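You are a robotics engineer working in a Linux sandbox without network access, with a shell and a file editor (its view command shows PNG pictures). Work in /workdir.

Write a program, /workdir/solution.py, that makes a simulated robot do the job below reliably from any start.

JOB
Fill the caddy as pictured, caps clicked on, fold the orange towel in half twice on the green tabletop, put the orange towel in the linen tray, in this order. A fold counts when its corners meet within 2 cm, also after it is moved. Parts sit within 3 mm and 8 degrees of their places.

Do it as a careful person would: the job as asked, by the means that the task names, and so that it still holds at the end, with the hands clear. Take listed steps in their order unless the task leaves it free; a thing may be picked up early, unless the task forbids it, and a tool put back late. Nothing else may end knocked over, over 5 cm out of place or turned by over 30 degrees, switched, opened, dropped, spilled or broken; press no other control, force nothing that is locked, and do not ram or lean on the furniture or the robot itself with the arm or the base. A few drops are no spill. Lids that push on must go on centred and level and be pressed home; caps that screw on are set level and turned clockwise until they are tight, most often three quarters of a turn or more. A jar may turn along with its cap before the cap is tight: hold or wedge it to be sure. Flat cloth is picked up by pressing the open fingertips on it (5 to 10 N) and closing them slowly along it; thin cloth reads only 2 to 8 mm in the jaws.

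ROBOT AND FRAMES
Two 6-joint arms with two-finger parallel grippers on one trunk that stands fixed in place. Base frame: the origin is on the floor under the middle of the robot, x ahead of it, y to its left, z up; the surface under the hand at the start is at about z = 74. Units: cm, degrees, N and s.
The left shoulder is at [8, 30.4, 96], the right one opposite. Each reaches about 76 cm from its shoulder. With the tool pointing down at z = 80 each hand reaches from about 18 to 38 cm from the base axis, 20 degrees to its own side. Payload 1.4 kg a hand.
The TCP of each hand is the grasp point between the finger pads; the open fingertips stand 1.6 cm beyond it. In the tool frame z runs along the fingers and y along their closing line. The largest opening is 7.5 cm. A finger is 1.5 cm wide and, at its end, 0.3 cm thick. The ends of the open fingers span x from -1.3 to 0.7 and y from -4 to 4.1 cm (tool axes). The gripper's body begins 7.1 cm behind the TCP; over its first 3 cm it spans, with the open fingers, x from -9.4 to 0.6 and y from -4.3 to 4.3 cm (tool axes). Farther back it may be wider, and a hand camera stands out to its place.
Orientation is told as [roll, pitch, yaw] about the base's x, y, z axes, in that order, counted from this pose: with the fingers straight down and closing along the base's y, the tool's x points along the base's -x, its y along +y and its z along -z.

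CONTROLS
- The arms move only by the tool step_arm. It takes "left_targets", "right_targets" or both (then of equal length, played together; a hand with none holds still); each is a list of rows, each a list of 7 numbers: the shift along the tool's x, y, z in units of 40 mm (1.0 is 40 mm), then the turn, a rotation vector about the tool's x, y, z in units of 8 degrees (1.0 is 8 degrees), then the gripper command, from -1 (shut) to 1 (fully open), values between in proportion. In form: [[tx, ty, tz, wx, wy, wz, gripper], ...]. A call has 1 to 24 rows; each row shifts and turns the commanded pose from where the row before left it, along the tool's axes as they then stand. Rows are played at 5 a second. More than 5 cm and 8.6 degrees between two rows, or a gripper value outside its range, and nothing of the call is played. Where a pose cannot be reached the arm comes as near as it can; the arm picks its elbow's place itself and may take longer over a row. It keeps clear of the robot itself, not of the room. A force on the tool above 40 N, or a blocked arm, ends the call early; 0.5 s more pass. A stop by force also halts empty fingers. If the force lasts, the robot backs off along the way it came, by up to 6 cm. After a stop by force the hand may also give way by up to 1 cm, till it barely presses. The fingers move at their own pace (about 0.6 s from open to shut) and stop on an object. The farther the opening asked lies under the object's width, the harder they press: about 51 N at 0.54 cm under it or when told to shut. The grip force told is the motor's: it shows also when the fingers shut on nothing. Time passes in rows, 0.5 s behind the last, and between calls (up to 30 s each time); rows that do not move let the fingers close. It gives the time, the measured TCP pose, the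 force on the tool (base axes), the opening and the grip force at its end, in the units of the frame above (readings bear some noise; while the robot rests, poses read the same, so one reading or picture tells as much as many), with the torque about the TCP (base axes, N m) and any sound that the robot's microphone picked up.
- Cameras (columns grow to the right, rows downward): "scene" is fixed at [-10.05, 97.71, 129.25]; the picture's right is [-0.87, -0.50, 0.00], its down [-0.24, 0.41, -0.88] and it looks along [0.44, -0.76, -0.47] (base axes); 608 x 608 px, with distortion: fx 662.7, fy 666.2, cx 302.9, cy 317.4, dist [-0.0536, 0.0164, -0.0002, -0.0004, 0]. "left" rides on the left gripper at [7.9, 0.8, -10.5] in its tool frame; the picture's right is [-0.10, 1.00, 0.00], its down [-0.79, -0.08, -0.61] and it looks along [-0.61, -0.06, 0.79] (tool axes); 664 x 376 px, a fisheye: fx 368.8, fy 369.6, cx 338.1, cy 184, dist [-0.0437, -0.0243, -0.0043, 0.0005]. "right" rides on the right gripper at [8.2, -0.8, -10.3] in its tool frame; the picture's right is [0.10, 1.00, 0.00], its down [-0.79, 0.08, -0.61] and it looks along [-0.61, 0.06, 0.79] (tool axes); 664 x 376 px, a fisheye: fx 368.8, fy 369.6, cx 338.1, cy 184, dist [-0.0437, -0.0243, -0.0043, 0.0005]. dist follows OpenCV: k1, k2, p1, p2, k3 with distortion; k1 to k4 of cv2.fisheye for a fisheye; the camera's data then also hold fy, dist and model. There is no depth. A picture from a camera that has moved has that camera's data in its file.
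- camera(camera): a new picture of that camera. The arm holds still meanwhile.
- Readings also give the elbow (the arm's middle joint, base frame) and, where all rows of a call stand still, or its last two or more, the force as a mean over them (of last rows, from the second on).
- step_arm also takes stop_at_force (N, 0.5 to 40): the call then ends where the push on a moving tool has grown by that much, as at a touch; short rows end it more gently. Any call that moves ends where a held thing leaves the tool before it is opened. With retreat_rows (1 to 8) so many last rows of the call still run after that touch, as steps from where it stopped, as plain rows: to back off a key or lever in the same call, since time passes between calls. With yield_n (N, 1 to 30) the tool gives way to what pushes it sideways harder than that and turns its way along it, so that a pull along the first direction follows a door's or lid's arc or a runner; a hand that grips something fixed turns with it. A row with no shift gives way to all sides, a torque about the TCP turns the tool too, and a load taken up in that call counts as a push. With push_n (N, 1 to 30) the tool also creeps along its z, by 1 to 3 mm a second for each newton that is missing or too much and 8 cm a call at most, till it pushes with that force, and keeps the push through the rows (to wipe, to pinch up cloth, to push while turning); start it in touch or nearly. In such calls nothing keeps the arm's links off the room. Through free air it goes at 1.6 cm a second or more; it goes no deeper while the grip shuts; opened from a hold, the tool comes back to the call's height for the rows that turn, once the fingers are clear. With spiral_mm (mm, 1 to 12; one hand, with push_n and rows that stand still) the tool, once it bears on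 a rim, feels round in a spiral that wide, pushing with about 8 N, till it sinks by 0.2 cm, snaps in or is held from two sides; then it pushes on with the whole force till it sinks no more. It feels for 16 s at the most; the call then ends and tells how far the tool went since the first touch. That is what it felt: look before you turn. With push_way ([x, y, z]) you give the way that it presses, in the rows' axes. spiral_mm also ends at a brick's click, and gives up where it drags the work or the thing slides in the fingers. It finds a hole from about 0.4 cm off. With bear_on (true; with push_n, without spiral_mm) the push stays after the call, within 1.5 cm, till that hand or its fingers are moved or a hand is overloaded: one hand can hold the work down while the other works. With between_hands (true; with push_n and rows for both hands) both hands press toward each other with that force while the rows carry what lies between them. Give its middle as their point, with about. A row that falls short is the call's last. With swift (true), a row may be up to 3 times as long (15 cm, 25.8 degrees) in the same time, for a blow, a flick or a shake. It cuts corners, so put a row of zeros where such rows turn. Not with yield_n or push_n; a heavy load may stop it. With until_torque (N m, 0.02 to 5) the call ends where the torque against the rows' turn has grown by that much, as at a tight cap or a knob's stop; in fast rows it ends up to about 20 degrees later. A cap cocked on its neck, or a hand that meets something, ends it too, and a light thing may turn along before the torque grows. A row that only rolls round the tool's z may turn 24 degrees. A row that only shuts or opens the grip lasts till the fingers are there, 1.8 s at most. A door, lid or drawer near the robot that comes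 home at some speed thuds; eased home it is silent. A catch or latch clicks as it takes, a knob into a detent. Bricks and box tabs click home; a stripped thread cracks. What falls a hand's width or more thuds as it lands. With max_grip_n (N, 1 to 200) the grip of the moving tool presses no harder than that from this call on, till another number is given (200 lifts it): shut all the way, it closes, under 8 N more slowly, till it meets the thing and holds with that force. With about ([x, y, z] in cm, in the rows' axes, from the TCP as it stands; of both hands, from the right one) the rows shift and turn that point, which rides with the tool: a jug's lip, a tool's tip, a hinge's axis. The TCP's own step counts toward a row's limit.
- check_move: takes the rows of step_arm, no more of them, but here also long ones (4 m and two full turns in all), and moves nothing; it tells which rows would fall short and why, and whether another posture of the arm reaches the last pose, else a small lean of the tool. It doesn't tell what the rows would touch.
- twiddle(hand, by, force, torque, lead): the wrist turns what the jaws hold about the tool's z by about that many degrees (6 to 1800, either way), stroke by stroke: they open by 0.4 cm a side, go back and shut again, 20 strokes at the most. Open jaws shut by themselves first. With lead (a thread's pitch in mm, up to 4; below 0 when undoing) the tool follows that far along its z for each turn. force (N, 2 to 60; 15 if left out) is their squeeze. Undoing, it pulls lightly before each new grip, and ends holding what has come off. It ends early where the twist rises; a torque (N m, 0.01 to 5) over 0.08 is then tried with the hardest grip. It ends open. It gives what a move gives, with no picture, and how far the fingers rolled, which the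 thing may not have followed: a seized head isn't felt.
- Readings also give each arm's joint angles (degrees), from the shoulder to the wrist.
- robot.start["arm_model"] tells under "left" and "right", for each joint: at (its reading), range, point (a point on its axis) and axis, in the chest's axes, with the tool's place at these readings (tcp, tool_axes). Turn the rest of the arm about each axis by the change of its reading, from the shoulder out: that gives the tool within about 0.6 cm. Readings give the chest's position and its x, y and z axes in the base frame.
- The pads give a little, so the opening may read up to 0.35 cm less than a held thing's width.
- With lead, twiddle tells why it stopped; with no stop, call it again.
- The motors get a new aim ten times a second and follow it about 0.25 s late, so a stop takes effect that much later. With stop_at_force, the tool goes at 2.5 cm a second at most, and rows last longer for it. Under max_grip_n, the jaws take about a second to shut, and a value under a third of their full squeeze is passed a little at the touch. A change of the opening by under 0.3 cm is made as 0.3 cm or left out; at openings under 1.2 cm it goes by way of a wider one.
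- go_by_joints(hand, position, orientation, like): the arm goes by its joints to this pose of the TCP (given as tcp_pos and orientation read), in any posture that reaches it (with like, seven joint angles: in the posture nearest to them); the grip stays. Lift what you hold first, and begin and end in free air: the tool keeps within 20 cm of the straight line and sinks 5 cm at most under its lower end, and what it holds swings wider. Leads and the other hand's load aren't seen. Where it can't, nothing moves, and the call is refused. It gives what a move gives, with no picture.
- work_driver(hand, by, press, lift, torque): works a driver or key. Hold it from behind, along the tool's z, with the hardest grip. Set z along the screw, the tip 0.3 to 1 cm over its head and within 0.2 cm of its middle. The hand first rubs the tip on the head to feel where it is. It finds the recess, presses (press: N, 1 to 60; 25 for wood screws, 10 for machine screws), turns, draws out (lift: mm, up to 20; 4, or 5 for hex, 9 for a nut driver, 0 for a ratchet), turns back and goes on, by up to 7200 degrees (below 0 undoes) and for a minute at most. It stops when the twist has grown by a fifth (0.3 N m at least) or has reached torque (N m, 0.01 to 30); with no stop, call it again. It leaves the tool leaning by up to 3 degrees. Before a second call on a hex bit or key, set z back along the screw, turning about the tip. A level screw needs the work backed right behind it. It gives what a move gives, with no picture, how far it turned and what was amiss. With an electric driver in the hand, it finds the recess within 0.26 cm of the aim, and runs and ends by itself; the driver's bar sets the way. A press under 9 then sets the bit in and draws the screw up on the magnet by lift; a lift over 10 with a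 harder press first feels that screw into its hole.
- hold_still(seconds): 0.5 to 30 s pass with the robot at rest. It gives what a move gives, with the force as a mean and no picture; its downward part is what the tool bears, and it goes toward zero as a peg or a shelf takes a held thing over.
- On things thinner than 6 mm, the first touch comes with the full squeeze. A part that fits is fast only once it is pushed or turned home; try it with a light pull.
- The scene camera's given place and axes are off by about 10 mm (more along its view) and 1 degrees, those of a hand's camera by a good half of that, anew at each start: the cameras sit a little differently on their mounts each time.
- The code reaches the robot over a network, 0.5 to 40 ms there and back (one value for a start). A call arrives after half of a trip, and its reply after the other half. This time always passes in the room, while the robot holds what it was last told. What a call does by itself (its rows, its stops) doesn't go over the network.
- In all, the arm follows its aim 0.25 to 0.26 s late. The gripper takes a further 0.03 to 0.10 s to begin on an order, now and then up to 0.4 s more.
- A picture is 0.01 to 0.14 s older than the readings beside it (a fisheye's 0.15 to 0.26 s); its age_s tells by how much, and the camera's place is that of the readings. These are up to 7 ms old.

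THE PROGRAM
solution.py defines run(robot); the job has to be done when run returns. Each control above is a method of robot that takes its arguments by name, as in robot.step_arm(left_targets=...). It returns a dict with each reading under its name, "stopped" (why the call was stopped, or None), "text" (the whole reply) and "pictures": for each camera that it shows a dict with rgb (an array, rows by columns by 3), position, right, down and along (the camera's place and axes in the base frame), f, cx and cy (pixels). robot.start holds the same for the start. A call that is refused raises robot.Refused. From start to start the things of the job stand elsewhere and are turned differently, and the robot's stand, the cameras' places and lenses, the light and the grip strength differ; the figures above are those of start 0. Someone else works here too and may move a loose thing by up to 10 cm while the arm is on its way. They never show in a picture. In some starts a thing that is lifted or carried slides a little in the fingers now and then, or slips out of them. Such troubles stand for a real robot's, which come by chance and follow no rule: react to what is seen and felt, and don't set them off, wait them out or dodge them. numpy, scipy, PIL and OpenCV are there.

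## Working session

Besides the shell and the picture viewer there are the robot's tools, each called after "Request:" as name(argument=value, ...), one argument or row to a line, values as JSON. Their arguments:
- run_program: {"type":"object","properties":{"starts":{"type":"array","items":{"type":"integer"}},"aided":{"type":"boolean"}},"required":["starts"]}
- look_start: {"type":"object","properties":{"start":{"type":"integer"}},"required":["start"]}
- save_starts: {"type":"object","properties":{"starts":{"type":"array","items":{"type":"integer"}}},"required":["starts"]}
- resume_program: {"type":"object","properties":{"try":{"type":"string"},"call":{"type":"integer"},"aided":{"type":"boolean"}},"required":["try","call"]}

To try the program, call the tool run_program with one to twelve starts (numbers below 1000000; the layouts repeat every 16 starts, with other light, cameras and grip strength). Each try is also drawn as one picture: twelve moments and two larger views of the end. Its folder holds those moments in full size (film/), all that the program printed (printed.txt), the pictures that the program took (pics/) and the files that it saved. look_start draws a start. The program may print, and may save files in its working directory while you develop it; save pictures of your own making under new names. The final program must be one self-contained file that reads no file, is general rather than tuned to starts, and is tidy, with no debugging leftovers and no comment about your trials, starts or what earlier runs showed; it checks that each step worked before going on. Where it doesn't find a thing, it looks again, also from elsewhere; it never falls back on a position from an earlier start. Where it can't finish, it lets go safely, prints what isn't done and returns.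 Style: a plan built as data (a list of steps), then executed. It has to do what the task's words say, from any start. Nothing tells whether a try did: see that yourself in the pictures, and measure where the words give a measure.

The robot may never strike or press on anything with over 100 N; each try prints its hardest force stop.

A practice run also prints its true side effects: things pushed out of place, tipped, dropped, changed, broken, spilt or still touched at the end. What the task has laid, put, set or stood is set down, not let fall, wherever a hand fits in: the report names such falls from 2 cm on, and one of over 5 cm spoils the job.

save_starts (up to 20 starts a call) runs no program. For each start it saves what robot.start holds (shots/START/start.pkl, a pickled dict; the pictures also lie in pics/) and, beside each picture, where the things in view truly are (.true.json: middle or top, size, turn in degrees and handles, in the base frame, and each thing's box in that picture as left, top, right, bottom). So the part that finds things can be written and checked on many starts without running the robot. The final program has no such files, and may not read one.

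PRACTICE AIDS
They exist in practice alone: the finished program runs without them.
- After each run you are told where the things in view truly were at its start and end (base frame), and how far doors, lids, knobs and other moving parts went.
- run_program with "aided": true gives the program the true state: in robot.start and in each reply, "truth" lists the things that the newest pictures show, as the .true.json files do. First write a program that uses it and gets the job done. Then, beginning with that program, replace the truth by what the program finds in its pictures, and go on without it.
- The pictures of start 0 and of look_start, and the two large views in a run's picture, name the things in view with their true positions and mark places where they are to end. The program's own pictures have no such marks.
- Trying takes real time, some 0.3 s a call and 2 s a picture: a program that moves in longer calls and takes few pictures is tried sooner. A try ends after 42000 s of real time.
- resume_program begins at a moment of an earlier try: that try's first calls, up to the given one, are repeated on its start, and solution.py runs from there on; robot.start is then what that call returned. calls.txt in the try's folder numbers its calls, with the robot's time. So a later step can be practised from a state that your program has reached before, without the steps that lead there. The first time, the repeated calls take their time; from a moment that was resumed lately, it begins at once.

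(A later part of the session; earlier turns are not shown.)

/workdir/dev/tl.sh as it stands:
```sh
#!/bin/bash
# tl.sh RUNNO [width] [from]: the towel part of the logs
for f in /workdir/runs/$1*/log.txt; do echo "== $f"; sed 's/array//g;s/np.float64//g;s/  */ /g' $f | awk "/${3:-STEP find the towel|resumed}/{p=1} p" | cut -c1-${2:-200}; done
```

```bash
cd /workdir && cat src/90_plan.py src/75_hands.py src/78_bench.py src/70_cloth.py
```

```text
# ---------------------------------------------------------------- the plan

# A step: its name, how it is done, how the hands are made safe when it fails, how often it may fail,
# the step that it builds on, and the step to go back to when the earlier work has come undone.
Step = namedtuple("Step", "name action recover tries needs restart", defaults=(2, None, None))


def plan(rig):
    scene = Scene(rig)
    filler, folder = Filler(rig, scene), Folder(rig, scene)
    return [
        Step("look over the table", filler.begin, filler.recover),
        *(Step(f"seat the {seat.thing}", functools.partial(filler.fill, seat), filler.recover) for seat in SEATS),
        Step("find the towel", folder.survey, folder.recover),
        Step("slide the tray aside", folder.make_room, folder.recover, 2, "find the towel"),
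        Step("stand the coin holder aside", lambda: filler.make_room(folder.needed()), filler.recover, 2, "find the towel"),
        Step("spread the towel", folder.spread, folder.recover, 5, "find the towel"),
        Step("fold the towel once", folder.fold_lengthwise, folder.recover, 5, "spread the towel", "spread the towel"),
        Step("fold the towel again", folder.fold_across, folder.recover, 5, "fold the towel once", "spread the towel"),
        Step("put the towel in the tray", folder.put_in_tray, folder.recover, 5, "fold the towel again", "slide the tray aside"),
        Step("put the tray back", folder.put_back, folder.recover),
        Step("put the coin holder back", filler.put_back, filler.recover),
        Step("take the hands away", filler.finish, filler.recover),
    ]


def attempt(name, action):
    """Do something, and return what went wrong, if anything did."""
    try:
        action()
    except Exception as trouble:
        print(f"{name}: {trouble}")
        note(" < ".join(f"{f.name}:{f.lineno}" for f in __import__("traceback").extract_tb(trouble.__traceback__)[::-1]))
        return trouble
    return None


def execute(steps):
    """Work through the steps. Returns the names of those that are not done."""
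    names = [step.name for step in steps]
    done, failures, index = {None}, dict.fromkeys(names, 0), 0
    while index < len(steps):
        step, index = steps[index], index + 1
        if step.needs not in done:
            continue
        note("STEP", step.name)
        trouble = attempt(step.name, step.action)
        if trouble is None:
            done.add(step.name)
            continue
        attempt("let go", step.recover)
        failures[step.name] += 1
        if failures[step.name] < step.tries:
            index = names.index(step.restart if isinstance(trouble, Undone) else step.name)
            done -= set(names[index:])
    return [name for name in names if name not in done]


def run(robot):
    left_over = execute(plan(Rig(robot)))
    print("Not done: " + "; ".join(left_over) if left_over else "All done.")
# ---------------------------------------------------------------- hands on cloth

TIP = vec(-0.12, 0.0, 1.65)
PRESS = 6.0

# A pinch: where the finger on the cloth stands, the way to the other finger, how far off that one starts,
# the hand's yaw and pitch, and the number of layers to take.
Pinch = namedtuple("Pinch", "point out opening yaw pitch layers")


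def level(point, z=TABLE_Z):
    return vec(point[0], point[1], z)


def hand_at(tip, yaw, roll=0.0, pitch=0.0):
    """The hand with its fingertips at a point, rolled about a level line along its yaw."""
    R = tool_axes(roll, 0, yaw) @ TOOL_DOWN @ tool_axes(0, pitch, 0)
    return pose(vec(*tip) - R @ TIP, R)


def within_twist(arm, point, yaw):
    """The nearest yaw that the wrist can turn to at a point."""
    straight = bearing(point - arm.kin.points[0])
    return straight + float(np.clip(wrap(yaw - straight), -110, 110))


def tip_of(arm):
    return apply(arm.pose(), TIP)


def leant_out(arm, T, margin=3.0, hinged=False):
    """A pose leant about the fingertips, away from the shoulder, as far as the arm needs to reach it.

    A hinged hand only rolls, so that cloth still hangs straight from it.
    """
    tip = T @ pose(TIP)
    axis = cross(unit((tip[:3, 3] - arm.kin.points[0]) * (1, 1, 0)), UP)
    if hinged:
        axis = unit(T[:3, 0] * (1, 1, 0) * (T[:3, 0] @ axis))
    for lean in (*range(0, 80, 2), *range(-2, -30, -2)):
        leant = nudged(tip, np.r_[0, 0, 0, math.radians(lean) * axis]) @ pose(-TIP)
        if arm.reaches(leant, margin=margin):
            return leant
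    raise Trouble(f"the {arm.name} hand cannot reach {tip[:3, 3].round(1)}")


class Hands:
    """Moves the two hands past each other, and pinches up cloth."""

    def __init__(self, rig, scene):
        self.rig, self.scene = rig, scene

    def other(self, arm):
        return self.rig.left if arm is self.rig.right else self.rig.right

    def steer(self, goals, step=2.5, hinged=False, **options):
        """Take the fingertips on straight lines through lists of poses."""
        poses = {arm: [arm.pose()] for arm in goals}
        for ends in zip(*goals.values()):
            ends = {arm: leant_out(arm, T, 2.0, hinged) for arm, T in zip(goals, ends)}
            count = max(steps_between(poses[arm][-1], T, step) for arm, T in ends.items())
            for arm, T in ends.items():
                A, B = poses[arm][-1] @ pose(TIP), T @ pose(TIP)
                poses[arm] += [leant_out(arm, blend(A, B, (i + 1) / count) @ pose(-TIP), 0.5, hinged) for i in range(count)]
        paths = {arm: arm.along(poses[arm][1:]) for arm in goals}
        arm = next(iter(goals))
        theirs = paths.get(self.other(arm), itertools.repeat(None))
        gap = min(apart(arm, T, self.other(arm), q) for T, q in zip(poses[arm][1:], theirs))
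        if gap < 2:  #D
            note("APART", gap)
        if gap < 0:
            raise Trouble("the hands would meet")
        for arm in goals:
            gaps = [clearance(self.scene, T, arm.opening, (self.scene.tray,)) for T in poses[arm]]
            if min(gaps) < 1:  #D
                note("NEAR", arm.name, min(gaps), poses[arm][np.argmin(gaps)][:3, 3])
            if min(gaps) < min(gaps[0], 0) - 0.5:
                raise Trouble(f"something is in the {arm.name} hand's way")
        self.rig.play(paths, **options)

    def stand_by(self, arm):
        park(self.rig, arm)

    @staticmethod
    def pinching(pinch, width):
        """The hand in a pinch, at a width of its jaws. It is rolled so that the outer finger is on the table."""
        side = np.sign(heading(pinch.yaw + 90) @ pinch.out)
        slope = 0.44 * pinch.layers / max(width, 4.4)
        middle = pinch.point + (pinch.out * math.sqrt(1 - slope ** 2) + UP * slope) * width / 2
        return hand_at(middle, pinch.yaw, -side * math.degrees(math.asin(slope)), pinch.pitch)

    def plan(self, arm, point, out, opening, yaws=None, pitch=-15, layers=1):
        """The most comfortable pinch that the hand has room for, or None."""
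        yaws = sorted((wrap(bearing(out) + turn) for turn in (90, -90)), key=lambda yaw: abs(yaw - facing(arm, point))) if yaws is None else yaws
        for yaw, lean in itertools.product(yaws, (0, -5, -10, 5, -15, 10, -20, 15, -25, 20, -30, 25, 30, 35, 40)):
            pinch = Pinch(level(point), out, opening, yaw, pitch + lean, layers)
            wide, shut = self.pinching(pinch, opening), self.pinching(pinch, 0.0)
            poses = wide, shut, self.pinching(pinch, 4.4), shifted(wide, 4 * UP)
            if (arm.reaches(*poses) and clearance(self.scene, wide, opening) > 0.7
                    and min(apart(arm, T, self.other(arm)) for T in poses) > 1.0):
                return pinch
        return None

    def hover(self, arm, pinch, height):
        """Come in from the hand's own side, to a height above a pinch."""
        T = shifted(self.pinching(pinch, pinch.opening), height * UP)
        aside = unit((tip_of(arm) - T[:3, 3]) * (1, 1, 0)) * min(5.0, norm((tip_of(arm) - T[:3, 3])[:2]))
        self.steer({arm: [shifted(T, aside + 3 * UP), T]}, 3.0, opening=pinch.opening, rest=2)

    def pinch(self, arm, pinch):
        """Pin the cloth with one finger and sweep its edge up with the other. Returns whether the hand holds it."""
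        rig = self.rig
        rig.move(arm, self.pinching(pinch, pinch.opening), 0.7)
        rig.play({arm: [arm.goal] * 2}, push=-PRESS * UP, rest=1, max_grip_n=200)
        for _ in range(4):
            widths = np.linspace(arm.opening, 0, 2 + int(arm.opening / 0.45))[1:]
            try:
                rig.play({arm: arm.along([self.pinching(pinch, width) for width in widths])}, 0.0, -PRESS * UP, rest=2)
                break
            except Stopped:
                note("STOP", arm.name, arm.force, arm.width, tip_of(arm))
                arm.adrift, arm.opening = False, arm.width
        rig.play({arm: [arm.goal] + arm.line(shifted(self.pinching(pinch, 0.0), 2 * UP), 0.7, arm.goal)}, rest=1)
        note("pinched", arm.name, pinch.point[:2], round(pinch.yaw), pinch.pitch, arm.width)
        return self.holds(arm)

    def let_go(self, pinches):
        """Open as the pinches were shut, so that the inner fingers stay put and the edges fall flat. Then rise."""
        opening = min(pinch.opening for pinch in pinches.values())
        widths = np.linspace(0, opening, 11)[1:]
        self.rig.play({arm: arm.along([leant_out(arm, self.pinching(pinch, width), 0.5) for width in widths])
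                       for arm, pinch in pinches.items()}, opening, rest=4)
        self.steer({arm: [shifted(arm.pose(), 3 * UP)] for arm in pinches}, 1.0, rest=2)

    @staticmethod
    def holds(arm):
        return arm.opening < 0.1 and 0.12 < arm.width < 3.5
# ---------------------------------------------------------------- room for the towel

# A patch: the corners of what the cloth covers, and the places that the left hand and the right hand come to.
Patch = namedtuple("Patch", "corners left right")
SPREADING = Patch([(-5, 25), (-5, -25), (17, -22), (19, 22)], [(-11, 24), (15, 22)], [(-11, -24), (15, -22)])
FOLDING = Patch([(0, 25), (0, -25), (17, -25), (17, 25)], [(-3, 23), (17, 23)], [(-3, -23), (17, -23), (9, 18)])


def covered(patch):
    """Points all over a patch."""
    a, b, c, d = np.pad(patch.corners, ((0, 0), (0, 1)))
    return np.linspace(np.linspace(a, b, 17), np.linspace(d, c, 17), 7).reshape(-1, 3)


def find_bench(rig, room, patch):
    """The place on the table at which a patch has most room, within easy reach of the hands."""
    places, found = lattice((20, 58), (-32, 16), (TABLE_Z, TABLE_Z), 1.0)[:, None], []
    for yaw in range(-30, 41, 5):
        R = turn_z(yaw)
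        gaps = room(places + covered(patch) @ R.T)
        cost = np.exp(-gaps / 2).max(axis=1) + np.exp(-gaps / 2).mean(axis=1) + abs(yaw) / 150
        for arm, stances in zip(rig.arms, (patch.left, patch.right)):
            points = places + np.pad(stances, ((0, 0), (0, 1))) @ R.T
            x, y, _ = np.moveaxis(points - arm.kin.points[0], -1, 0)
            out, twist = np.hypot(x, y), arm.side * (np.degrees(np.arctan2(y, x)) - yaw)
            cost += (np.maximum(out - 44, 0) ** 2 / 400 + np.maximum(19 - out, 0) ** 2 / 30
                     + np.maximum(23 - points[..., 0], 0) ** 2 / 20 + np.maximum(twist - 18, 0) ** 2 / 500).sum(axis=1)
        found.append((cost.min(), on_table(*places[cost.argmin(), 0, :2], yaw)))
    return min(found, key=lambda entry: entry[0])[1]


def find_lane(arm, room):
    """The two ends of the longest clear way along which a hand can draw the towel over the table towards its own side."""
    found, steps = [], np.arange(0, 55, 2.0)
    for ahead, way in itertools.product(range(22, 37, 2), range(30, 101, 4)):
        points = vec(ahead, arm.side * (ahead - 44) / 2, TABLE_Z) + np.outer(steps, heading(arm.side * way))
        out = np.linalg.norm((points - arm.kin.points[0])[:, :2], axis=1)
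        for count in range(18, len(steps)):
            lack = np.interp(steps[:count + 1] / steps[count], (0, 0.25, 0.55, 1), (4, 9, 9, 4)) - room(points[:count + 1])
            awkward = max(0, out[count] - 52, 22 - out[:count + 1].min())
            found.append((steps[count] - 4 * max(0, lack.max()) - 0.1 * lack.max() - 3 * awkward, points[[0, count]]))
    return max(found, key=lambda entry: entry[0])[1]


def out_of_the_way(scene, thing, needed):
    """Places for a small thing that keep clear of some points, the nearest first."""
    spots = lattice((29, 50), (14, 62), (TABLE_Z, TABLE_Z), 3.0)
    spots = spots[(cdist(spots, needed).min(axis=1) > 10) & (scene.room(thing)(spots) > 6)]
    spots = spots[np.argsort(np.linalg.norm(spots - thing.pose()[:3, 3], axis=1))]
    return [on_table(*spot[:2], thing.spot[2]) for spot in spots[:8]]
# ---------------------------------------------------------------- the towel in pictures

CLOTH = 0.5
PACE = 0.15

# A corner of the towel's outline: its point, the ways of its two edges (the cloth lies anticlockwise from
# the first), how far it is from being a sharp meeting of straight edges, and how far from it other cloth lies on top.
Corner = namedtuple("Corner", "point edges flaw clear")


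def inward(corner):
    return unit(corner.edges[0] + corner.edges[1])


def line_through(points):
    """The middle, direction and scatter of points that lie along a line."""
    middle = points.mean(axis=0)
    _, spread, axes = np.linalg.svd(points - middle, full_matrices=False)
    return middle, axes[0] * np.sign(axes[0] @ (points[-1] - points[0])), spread[1] / math.sqrt(len(points))


def meeting(a, along_a, b, along_b):
    return a + along_a * cross(b - a, along_b)[2] / (cross(along_a, along_b)[2] or 1e-9)


class Silhouette:
    """The towel's outline in a picture, laid on the table: evenly spaced points, anticlockwise from above."""

    def __init__(self, view, thick=CLOTH):
        self.view = view
        core = cv2.morphologyEx((view.labels == ORANGE).astype(np.uint8), cv2.MORPH_OPEN, np.ones((5, 5), np.uint8))
        rim = (cv2.dilate(core, np.ones((11, 11), np.uint8)) > 0) & (view.ruddy > 0.27) & (view.labels != UNSEEN)
        self.mask, self.loops = np.zeros(core.shape, np.uint8), []
        for contour in cv2.findContours(rim.astype(np.uint8), cv2.RETR_EXTERNAL, cv2.CHAIN_APPROX_NONE)[0]:
            if cv2.contourArea(contour) > 250:
                self.trace(contour, thick)

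    def trace(self, contour, thick):
        view, pixels = self.view, contour[:, 0].astype(float)
        smooth = ndimage.gaussian_filter1d(pixels, 2.0, axis=0, mode="wrap")
        normals = unit(np.roll(smooth, -1, axis=0) - np.roll(smooth, 1, axis=0))[:, ::-1] * (-1, 1)
        pixels = ndimage.gaussian_filter1d(pixels, 0.8, axis=0, mode="wrap") + 0.3 * normals
        foot = view.on_level(pixels, TABLE_Z)
        if np.median(foot[:, 0]) > 85 or np.median(np.abs(foot[:, 1])) > 75:
            return
        cv2.fillPoly(self.mask, [contour], 1)
        beyond = np.array([view.labels_at(pixels + reach * normals) for reach in (3, 6, 9)])
        free = (beyond != UNSEEN).all(axis=0) & view.showing(1 << TABLE | 1 << DARK, beyond).any(axis=0)
        ground = view.on_level(smooth, TABLE_Z)
        out = cross(np.roll(ground, -1, axis=0) - np.roll(ground, 1, axis=0), UP[None])
        turned_away = np.einsum("ij,ij->i", out, foot - view.eye) > 0
        points = view.on_level(pixels, TABLE_Z + thick * ndimage.uniform_filter1d(turned_away * 1.0, 3, mode="wrap"))
        points[:, 2] = TABLE_Z
        run = np.r_[0, np.cumsum(np.minimum(np.linalg.norm(np.diff(points, axis=0), axis=1), 3.0))]
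        even = np.arange(0, run[-1], PACE)
        self.loops.append((np.column_stack([np.interp(even, run, axis) for axis in points.T]), np.interp(even, run, free) > 0.99))

    def border(self):
        """The points at which the towel meets the bare table."""
        return np.vstack([np.zeros((0, 3))] + [points[free] for points, free in self.loops])

    def covers(self, points):
        """For points on the table: 1 where the towel shows, 0 where something else does, nan where nothing does."""
        pixels = self.view.project(points)
        shown = self.view.sample(self.mask, pixels.reshape(1, -1, 2)).reshape(pixels.shape[:-1])
        return np.where(self.view.labels_at(pixels) == UNSEEN, np.nan, shown)

    def seams(self):
        """The points at which an edge of the cloth lies on other cloth. It shows as a thin dark line."""
        light = np.log(cv2.GaussianBlur(self.view.rgb[..., :2].sum(axis=2), (0, 0), 1.0) + 8)
        dark = cv2.morphologyEx(light, cv2.MORPH_BLACKHAT, cv2.getStructuringElement(cv2.MORPH_ELLIPSE, (11, 11))) > 0.07
        inner = cv2.erode(self.mask * (self.view.labels == ORANGE), np.ones((9, 9), np.uint8))
        lines, _ = ndimage.label(dark * inner)
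        rows, columns = np.nonzero((lines > 0) & (np.bincount(lines.ravel())[lines] > 40))
        points, border = self.view.on_level(np.c_[columns, rows][::4], TABLE_Z + CLOTH), self.border()
        return points[cdist(points, border).min(axis=1, initial=99) > 1.2]

    def corners(self, reach=3.0):
        """Where two straight edges meet at about a right angle, the plainest first."""
        found, far, seams = [], round(reach / PACE), self.seams()
        for points, free in self.loops:
            if len(points) < 4 * far:
                continue
            ahead, behind = (unit(np.roll(points, -k, axis=0) - points) for k in (far // 2, -far // 2))
            bend = np.degrees(np.arctan2(cross(ahead, behind)[:, 2], np.einsum("ij,ij->i", ahead, behind))) % 360
            for i in np.flatnonzero((bend == ndimage.minimum_filter1d(bend, far, mode="wrap")) & (bend < 135)):
                sides = [np.arange(i + 3 * way, i + far * way, way) % len(points) for way in (1, -1)]
                sides = [side[:np.argmin(np.r_[free[side], False])] for side in sides]
                if min(map(len, sides)) > 0.45 * far and free[i]:
                    (a, first, rough_a), (b, second, rough_b) = (line_through(points[side]) for side in sides)
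                    point, angle = meeting(a, first, b, second), (bearing(second) - bearing(first)) % 360
                    blunt = np.linalg.norm(points[np.arange(i - 4, i + 5) % len(points)] - point, axis=1).min()
                    flaw = blunt + 4 * (rough_a + rough_b) + abs(angle - 90) / 60
                    found.append(Corner(point, np.array([first, second]), flaw, cdist([point], seams).min(initial=99)))
        return sorted(found, key=lambda corner: corner.flaw)


class Footprint:
    """The part of the table that the towel covers, as far as several pictures agree on it."""

    GRID = lattice((10, 85), (-70, 35), (TABLE_Z + 0.3,) * 2, 0.5).reshape(211, 151, 3)

    def __init__(self, silhouettes):
        votes = np.array([silhouette.covers(self.GRID) for silhouette in silhouettes])
        parts, count = ndimage.label(ndimage.binary_opening((votes == 1).any(axis=0) & ~(votes == 0).any(axis=0)))
        self.mask = parts == 1 + np.argmax(np.bincount(parts.ravel(), minlength=2)[1:])
        self.points = self.GRID[self.mask] * (1, 1, 0) + TABLE_Z * UP
        self.area = 0.25 * len(self.points)
        if self.area < 60:
            raise Trouble("the towel does not show")
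        self.middle = self.points.mean(axis=0)

    def ends(self):
        """The two points that lie farthest apart."""
        hull = self.points[ConvexHull(self.points[:, :2]).vertices]
        return hull[list(np.unravel_index(cdist(hull, hull).argmax(), (len(hull),) * 2))]

    def rectangle(self):
        """The smallest rectangle around it: its middle, the way and the lengths of its sides, and how well it is filled."""
        corners = np.pad(cv2.boxPoints(cv2.minAreaRect(self.points[:, :2].astype(np.float32))), ((0, 0), (0, 1))).astype(float)
        long, short = sorted((corners[1] - corners[0], corners[2] - corners[1]), key=norm, reverse=True)
        size = norm(long) + 0.3, norm(short) + 0.3
        return level(corners.mean(axis=0)), unit(long), size, self.area / (size[0] * size[1])

    def ends_towards(self, way):
        """Points of the outline, a few centimetres apart, from the one that lies farthest some way."""
        rim, ends = self.GRID[self.mask & ~ndimage.binary_erosion(self.mask)], []
        for point in rim[np.argsort(-rim @ way)]:
            if (point - self.middle) @ way > 0 and all(norm(point - end) > 2.5 for end in ends):
                ends.append(level(point))
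        return ends

    def outward(self, point):
        """The way out of the towel at a point of its outline."""
        return unit(level(point) - self.points[np.linalg.norm(self.points - level(point), axis=1) < 7].mean(axis=0))
```

```bash
cd /workdir && dev/tl.sh 088_start72 230 | tail -62; echo; dev/tl.sh 088_start75 230 | tail -95
```

```text
 [312 c1425] corners left [31. 14.] [([33.4, 6.1], 0.27, -7, 99)]
 [313 c1427] corners left [33.38 6.09] [([33.1, 6.2], 0.15, -7, 17)]
 [313 c1427] pinched left [37.03 7.31] -52 0 0.42
 [313 c1427] span 48.91348451963536 46.49494072535885
 [313 c1427] s76 hang 18.0 -33.0 82.1 | 25.4 14.9 76.5 | 24.3 17.3 102.7 | 18.1 -27.4 103.3 sides 48.8 26.3 45.1 21.9 open 0.18 L 24.2 16.1 103.0 0.4 R 24.0 -28.9 102.9 0.4
 [313 c1427] s77 laid 35.5 -33.8 74.3 | 32.6 15.1 74.3 | 51.3 15.2 78.2 | 45.6 -24.9 79.3 sides 49.0 19.1 40.5 14.4 open 0.7 L 51.2 14.1 78.3 0.4 R 51.0 -26.5 77.8 0.4
 [314 c1445] corners left [31. 14.] [([32.5, 15.3], 0.3, -40, 18)]
 [315 c1447] corners left [32.54 15.33] [([32.2, 15.2], 0.24, -41, 17)]
 [315 c1447] pinched left [36.1 13.93] -86 0 0.42
 [316 c1455] corners right [ 31. -26.] [([36.9, -33.4], 0.35, 49, 14)]
 [317 c1457] corners right [ 36.88 -33.38] [([36.7, -33.2], 0.19, 49, 11)]
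 [317 c1457] pinched right [ 40.34 -31.31] 96 0 0.42
 [317 c1457] span 50.78319293754225 48.05192463461694
 [317 c1457] STEP fold the towel once
 [317 c1457] s78 hang 46.3 -29.1 103.9 | 43.6 19.5 103.6 | 44.4 20.9 77.4 | 45.7 -28.6 75.5 sides 48.7 26.2 49.6 28.4 open 0.08 L 43.4 19.5 103.7 0.4 R 47.2 -28.1 103.5 0.4
 [317 c1457] s79 back 35.3 -30.3 81.2 | 32.6 18.4 81.0 | 42.1 19.9 74.3 | 47.4 -29.0 74.3 sides 48.8 11.7 49.2 14.0 open 0.58 L 32.4 17.9 81.1 0.4 R 36.4 -29.2 80.8 0.4
 [318 c1470] corners left [40.79 19.96] [([41.6, 20.5], 0.2, -126, 10)]
 [319 c1471] corners right [ 45.1 -29.35] [([48.6, -28.2], 0.33, 142, 11)]
 [320 c1473] corners left [41.64 20.46] [([42.4, 21.2], 0.17, -128, 99)]
 [321 c1474] corners right [ 48.64 -28.22] [([48.4, -28.2], 0.36, 141, 6)]
 [321 c1474] there 43.3 -27.1 76.3 | 39.2 21.3 75.8 | 43.3 20.7 74.3 | 47.3 -28.6 74.3 sides 48.6 4.4 49.5 4.7 open 0.52 L 38.9 21.0 75.8 0.4 R 44.4 -26.1 75.9 0.4
 [321 c1474] s80 folded 45.4 -27.4 74.9 | 42.3 21.5 76.4 | 43.4 20.7 74.3 | 47.2 -28.5 74.3 sides 49.0 2.5 49.3 2.2 open 0.52 L 41.4 22.6 79.1 5.95 R 47.5 -26.4 78.5 6.0
 [321 c1474] STEP fold the towel again
 [322 c1481] rectangle [39.28 -3.52 74. ] [ 0.1 -0.99 0. ] (53.284155244931476, 16.18281532546523) 0.8112142215934826
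 [323 c1483] end [36.71 21.09] [(61, ([0.46, 0.73, 0.83])), (35, ([14.17, 14.51, 14.85])), (34, ([-0.31, -0.2 , -0.15]))]
 [323 c1483] breadth 14.71 step 0.0
 [324 c1485] end [ 41.84 -28.14] [(66, ([0.45, 0.52, 0.61])), (34, ([13.99, 14.03, 14.09])), (34, ([-0.45, -0.31, -0.26]))]
 [324 c1485] breadth 14.35 step 0.0
 [324 c1485] pinched right [ 41.02 -23.22] 6 0 0.65
 [325 c1493] end [36.44 21.8 ] [(61, ([-1.76, -1.63, -1.53])), (50, ([11.24, 14.5 , 14.59])), (50, ([-3.47, -0.21, -0.12]))]
 [325 c1493] breadth 14.71 step 0.0
 [325 c1493] on the way 42.9 9.2 88.6 | 42.5 19.7 76.3 | 43.5 19.2 74.3 | 42.6 5.1 86.3 sides 16.2 2.3 18.5 4.7 open 0.27 L 29.3 43.6 97.1 7.45 R 37.6 9.1 86.0 0.65
 [326 c1495] end [36.4 20.15] [(61, ([-0. , 0.16, 0.27])), (49, ([14.59, 14.79, 16.94])), (49, ([-0.12, 0.08, 2.23]))]
 [326 c1495] breadth 14.71 step 9.7
 [326 c1495] on the way MAX 9.0 42.3 14.7 80.6 | 42.5 19.8 76.3 | 43.5 19.2 74.3 | 42.1 10.8 78.2 sides 6.7 2.3 9.4 4.6 open 0.26 L 29.3 43.6 97.1 7.45 R 37.1 14.8 77.7 0.65
 [326 c1495] across MAX 2.3 41.2 19.9 75.6 | 42.4 19.9 75.6 | 43.0 19.2 74.3 | 43.2 18.8 76.2 sides 1.2 1.6 2.0 2.4 open 0.27 L 29.3 43.6 97.1 7.45 R 37.1 17.8 80.0 6.47
 [326 c1495] s81 patted MAX 2.8 40.9 19.9 75.5 | 42.2 19.9 75.4 | 42.8 19.2 74.3 | 43.5 18.8 76.0 sides 1.3 1.4 1.9 2.9 open 0.27 L 29.3 43.6 97.1 7.45 R 41.9 18.3 78.8 0.0
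 [327 c1504] end [36.46 20.32] [(63, ([-0.53, -0.19, -0.14])), (36, ([14.62, 14.72, 15.27])), (41, ([-0.74, -0.67, -0.47]))]
 [327 c1504] breadth 15.39 step 0.0
 [327 c1504] STEP put the towel in the tray
 [328 c1506] rectangle [38.53 7.01 74. ] [ 0.13 -0.99 0. ] (26.483129641680534, 17.301870732942827) 0.7883979498868656
 [329 c1508] rectangle [38.34 7.64 74. ] [ 0.14 -0.99 0. ] (27.579803300735367, 16.90450367233093) 0.8847699506566733
 [330 c1510] tray [ 51.14 -47.37] -5.324530048229149 [ 43.06 -26.41] -82.09283724193159 [49.4, -48.1, 76.2]
 [330 c1510] tray wall 0.3 23 23
 [331 c1518] tray [ 43.05 -26.49] -81.22835120941002 [ 43.06 -26.41] -82.09283724193159 [41.9, -27.1, 76.2]
 [332 c1520] end [40.04 -4.62] [(61, ([0.5 , 0.74, 0.98])), (34, ([14.45, 14.62, 14.7 ])), (35, ([-0.45, -0.18, -0.1 ]))]
 [332 c1520] breadth 14.8 step 0.0
 [332 c1520] pinched right [39.2 0.07] 8 0 0.93
 [332 c1520] spine MAX 2.9 40.9 19.7 75.5 | 42.2 19.7 75.4 | 42.8 19.0 74.3 | 43.5 18.4 76.1 sides 1.3 1.4 2.0 3.0 open 0.24 L 29.3 43.6 97.1 7.45 R 39.3 -0.1 76.0 0.93
 [332 c1520] s82 in tray MAX 3.3 45.2 -13.4 76.0 | 46.5 -13.3 75.9 | 46.9 -13.2 74.7 | 48.2 -14.7 76.3 sides 1.3 1.3 2.5 3.3 open 0.26 L 29.3 43.6 97.1 7.45 R 44.6 -37.0 79.8 5.53
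 [333 c1532] lying [-14.29 -8.4 0. ] [12.89 8.77 0. ]
 [333 c1532] STEP put the tray back
 [334 c1534] tray [ 43.12 -26.52] -81.17032556237305 [ 50.72 -38.86] -5.274854159973927 [41.9, -27.1, 76.2]
 [334 c1534] tray wall 0.3 23 23
 [335 c1542] tray [ 50.31 -38.72] -6.089263509971801 [ 50.72 -38.86] -5.274854159973927 [48.4, -39.3, 76.2]
 [335 c1542] STEP put the coin holder back
 [338 c1549] REPLY t 2741.9 {'stopped in row 3 (left hand)': 'the held thing left the tool; the commanded pose is now the measured one'}
 [338 c1549] ## coin holder: stopped in row 3 (left hand): the held thing left the tool; the commanded pose is now the measured one
 [339 c1559] ## coin holder: it has been moved
 [342 c1566] took 2.92 [1.55 7.98 0.37] [ 1.16 -11.96 -21.1 ] [ -0. -10. 1.16] [ 0.48 -0.46 -0.06]
 [345 c1578] STEP take the hands away
 [345 c1578] ## left: []

== /workdir/runs/088_start75/log.txt
 [132 c381] STEP find the towel
 [142 c402] benches [(([36., -7.]), 0, (5.5)), (([30., -7.]), 0, (4.5))] [ 44.02 -13.84 74. ] [ 51.43 -49.82 -11.02]
 [142 c402] STEP slide the tray aside
 [144 c407] tray [ 51.39 -49.8 ] -11.06004652949386 [ 51.4 -58.8] -11.051947405315275 [51.8, -49.9, 76.2]
 [144 c407] tray wall 0.29 9 9
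 [145 c414] tray [ 51.2 -58.45] -10.968584428119566 [ 51.4 -58.8] -11.051947405315275 [51.5, -58.5, 76.2]
 [146 c416] benches [(([36., -7.]), 0, (5.5)), (([ 30., -10.]), 0, (4.5))] [ 44.02 -13.84 74. ] [ 51.2 -58.45 -10.97]
 [146 c416] STEP stand the coin holder aside
 [149 c422] took 2.95 [7.58 3.65 0.24] [-1.48 -3.19 18.66] [-0. -5. 0.65] [-0.21 -0.11 -0.39]
 [152 c434] STEP spread the towel
 [156 c444] corners left [40. -4.5] [([40.3, -4.3], 0.73, -80, 10), ([36.6, -7.5], 0.95, -27, 10)]
 [157 c446] corners left [40.33 -4.25] [([37.5, -3.1], 0.38, -60, 11)]
 [157 c446] pinched left [42.58 -7.67] -125 0 0.76
 [157 c446] s0 one hand MAX 9.4 41.5 -14.8 114.1 | 41.2 -6.7 80.3 | 43.0 -5.9 90.3 | 36.8 -6.7 129.6 sides 34.8 10.2 39.8 18.1 open 0.1 L 36.4 -3.8 131.5 0.71 R 28.3 -42.1 97.5 7.49
 [157 c446] trailed 38.4 32.1 77.8 | 42.6 5.9 74.3 | 42.6 12.6 75.2 | 38.7 48.3 81.8 sides 26.8 6.8 36.5 16.7 open 0.37 L 39.9 49.8 82.9 0.71 R 28.3 -42.1 97.5 7.49
 [160 c461] pinched right [40.8 9.81] 9 -5 0.34
 [160 c461] span 55.4808414255364 53.555445007350706
 [160 c461] s1 hang 23.8 8.4 80.9 | 24.0 -33.1 100.0 | 22.1 -18.7 77.3 | 23.7 19.6 97.5 sides 45.7 26.9 43.3 20.0 open 0.2 L 24.0 18.4 100.2 0.71 R 24.0 -33.2 100.0 0.34
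 [160 c461] s2 laid 40.4 8.4 74.3 | 51.3 -27.2 78.3 | 32.8 -17.6 74.3 | 50.8 14.3 75.6 sides 37.4 21.2 36.7 12.0 open 0.54 L 51.1 12.9 78.1 0.71 R 51.2 -27.1 78.0 0.34
 [161 c480] corners right [ 31. -27.] [([32.1, -17.3], 0.35, 8, 99)]
 [162 c482] corners right [ 32.13 -17.34] [([32.0, -17.4], 0.16, 8, 99)]
 [162 c482] pinched right [ 35.99 -18.44] 53 0 0.41
 [162 c482] span 44.96362968613966 43.716798565707215
 [162 c482] s3 hang 18.0 16.0 82.7 | 22.7 -27.0 75.3 | 24.9 -29.0 103.6 | 23.9 15.2 100.6 sides 43.9 28.5 44.3 18.9 open 0.18 L 24.2 13.9 103.2 0.69 R 24.3 -28.4 103.3 0.25
 [162 c482] s4 laid 38.9 22.7 74.3 | 30.6 -25.6 74.9 | 52.0 -27.5 78.5 | 50.6 14.4 75.5 sides 49.0 21.8 42.0 14.4 open 0.73 L 51.0 13.0 77.9 0.69 R 51.2 -26.7 78.0 0.25
 [163 c500] corners left [31. 13.] [([38.0, 22.6], 0.21, -55, 16)]
 [164 c502] corners left [38.04 22.6 ] [([37.8, 22.8], 0.18, -56, 11)]
 [164 c502] pinched left [41.25 20.66] -100 0 0.41
 [165 c510] corners right [ 31. -27.] [([30.1, -25.5], 0.57, 36, 19)]
 [166 c512] corners right [ 30.14 -25.48] [([29.9, -25.3], 0.42, 36, 19)]
 [166 c512] pinched right [ 33.78 -23.96] 87 0 0.42
 [166 c512] span 50.35860774817242 47.65283945839585
 [166 c512] STEP fold the towel once
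 [166 c512] s5 hang 47.7 14.0 103.4 | 47.6 -35.3 103.9 | 48.8 -35.8 77.6 | 49.7 13.1 77.3 sides 49.3 26.3 48.9 26.2 open 0.1 L 46.8 13.3 103.5 0.41 R 47.0 -34.0 103.8 0.42
 [166 c512] s6 back 37.8 14.3 81.2 | 37.1 -34.9 81.0 | 46.0 -35.3 74.6 | 46.7 13.9 74.3 sides 49.2 11.0 49.2 11.3 open 0.54 L 36.7 13.2 81.2 0.39 R 36.4 -33.7 80.9 0.42
 [167 c525] corners left [45. 14.75] [([45.5, 14.1], 0.24, -136, 99)]
 [168 c526] corners right [ 45. -34.75] [([45.4, -35.1], 0.24, 136, 99)]
 [169 c528] corners left [45.49 14.06] [([45.5, 14.2], 0.2, -136, 99)]
 [170 c529] corners right [ 45.36 -35.13] [([45.3, -35.0], 0.23, 136, 5)]
 [170 c529] there 43.1 15.6 75.8 | 42.4 -33.6 76.1 | 46.1 -35.1 74.6 | 47.4 14.1 74.3 sides 49.2 4.3 49.2 4.8 open 0.52 L 42.1 14.6 75.8 0.39 R 41.7 -32.4 75.9 0.42
 [170 c529] s7 folded 47.0 15.4 75.2 | 46.5 -34.0 75.3 | 46.1 -35.1 74.3 | 47.4 14.1 74.4 sides 49.4 1.5 49.2 1.6 open 0.52 L 44.5 15.4 78.7 6.03 R 44.5 -33.1 78.8 5.99
 [170 c529] STEP fold the towel again
 [171 c536] rectangle [39.25 -9.5 74. ] [0. 1. 0.] (52.3, 15.8) 0.8640511169736428
 [172 c538] end [39.25 15.25] [(61, ([0.3 , 0.57, 0.67])), (34, ([14.94, 15.01, 15.09])), (33, ([-0.1 , -0.03, 0. ]))]
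 [172 c538] breadth 15.05 step 0.0
 [173 c540] end [ 39.25 -34.25] [(76, ([0.75, 0.88, 0.95])), (33, ([14.71, 14.84, 14.92])), (33, ([-0.57, -0.5 , -0.42]))]
 [173 c540] breadth 15.35 step 0.0
 [173 c540] pinched right [ 38.75 -29.63] 0 0 0.78
 [174 c548] end [39.22 15.82] [(61, ([-1.73, -1.46, -1.42])), (34, ([14.66, 14.73, 14.77])), (34, ([-0.39, -0.32, -0.27]))]
 [174 c548] breadth 15.05 step 0.0
 [174 c548] on the way 47.0 14.0 75.2 | 45.7 1.3 88.8 | 45.5 1.0 86.9 | 47.4 13.0 74.4 sides 18.7 1.9 17.4 1.3 open 0.27 L 30.3 44.4 97.8 7.24 R 38.8 3.4 85.9 0.78
 [175 c550] end [38.9 14.36] [(61, ([-0.18, 0.06, 0.15])), (34, ([14.96, 15. , 15.06])), (34, ([-0.08, -0.05, 0.02]))]
 [175 c550] breadth 15.05 step 7.4
 [175 c550] on the way MAX 8.0 47.0 14.0 75.2 | 46.1 6.4 79.9 | 46.0 6.1 78.1 | 47.4 13.0 74.4 sides 9.0 1.8 8.0 1.3 open 0.27 L 30.3 44.4 97.8 7.24 R 39.3 8.8 76.9 0.78
 [175 c550] across MAX 1.6 46.8 14.0 75.0 | 46.5 14.1 76.0 | 46.5 12.5 76.1 | 47.2 13.0 74.4 sides 1.0 1.6 1.9 1.2 open 0.27 L 30.3 44.4 97.8 7.24 R 38.4 11.5 78.7 6.52
 [175 c550] s8 patted MAX 1.7 46.3 13.9 75.0 | 46.2 13.9 75.9 | 46.2 12.2 76.1 | 46.7 12.9 74.4 sides 0.9 1.7 1.9 1.2 open 0.27 L 30.3 44.4 97.8 7.24 R 43.7 11.7 78.9 0.0
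 [176 c559] end [38.85 14.42] [(61, ([-0.53, -0.32, -0.14])), (35, ([14.69, 15.06, 15.32])), (33, ([-0.35, -0.26, -0.21]))]
 [176 c559] breadth 15.31 step 1.6
 [176 c559] STEP put the towel in the tray
 [177 c561] rectangle [39.75 1.25 74. ] [0. 1. 0.] (25.8, 17.8) 0.8318090758644717
 [178 c563] tray [ 51.18 -58.4 ] -10.911954523677593 [ 39.75 -33.12] -90.0 [51.5, -58.5, 76.2]
 [178 c563] tray wall 0.29 25 25
 [179 c571] tray [ 39.88 -33.52] -89.22931466979527 [ 39.75 -33.12] -90.0 [40.5, -33.9, 76.2]
 [180 c573] end [ 39.75 -11.12] [(163, ([-0.05, 0.08, 0.2 ])), (34, ([15.25, 15.33, 15.37])), (34, ([-0.73, -0.68, -0.56]))]
 [180 c573] breadth 16.01 step 0.0
 [180 c573] pinched right [39.07 -5.71] 0 0 1.5
 [180 c573] spine MAX 1.7 46.4 13.8 75.0 | 46.3 13.8 75.9 | 46.3 12.1 76.1 | 46.7 12.8 74.4 sides 0.9 1.7 1.9 1.2 open 0.23 L 30.2 44.4 97.8 7.24 R 38.9 -5.5 76.0 1.5
 [180 c573] s9 in tray MAX 1.4 48.5 -22.3 75.4 | 48.6 -22.1 76.2 | 48.7 -23.5 76.5 | 48.5 -22.4 74.8 sides 0.8 1.4 2.0 0.6 open 0.26 L 30.2 44.4 97.8 7.24 R 39.7 -43.9 79.9 5.5
 [181 c585] lying [-12.54 -6.98 0. ] [14.09 10.27 0. ]
 [181 c585] STEP put the tray back
 [182 c587] tray [ 39.96 -33.66] -89.12356985955722 [ 51.4 -49.8] -11.051947405315275 [40.5, -33.9, 76.2]
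 [182 c587] tray wall 0.29 23 23
 [183 c595] tray [ 50.93 -49.72] -12.028488224876895 [ 51.4 -49.8] -11.051947405315275 [51.2, -49.8, 76.2]
 [183 c595] STEP put the coin holder back
 [186 c602] took 2.95 [3.65 8. 0.24] [ 0.03 -5.06 18.05] [-0. -5. 0.68] [-0.19 -0.03 -0.42]
 [189 c614] STEP take the hands away
 [189 c614] ## left: []
```

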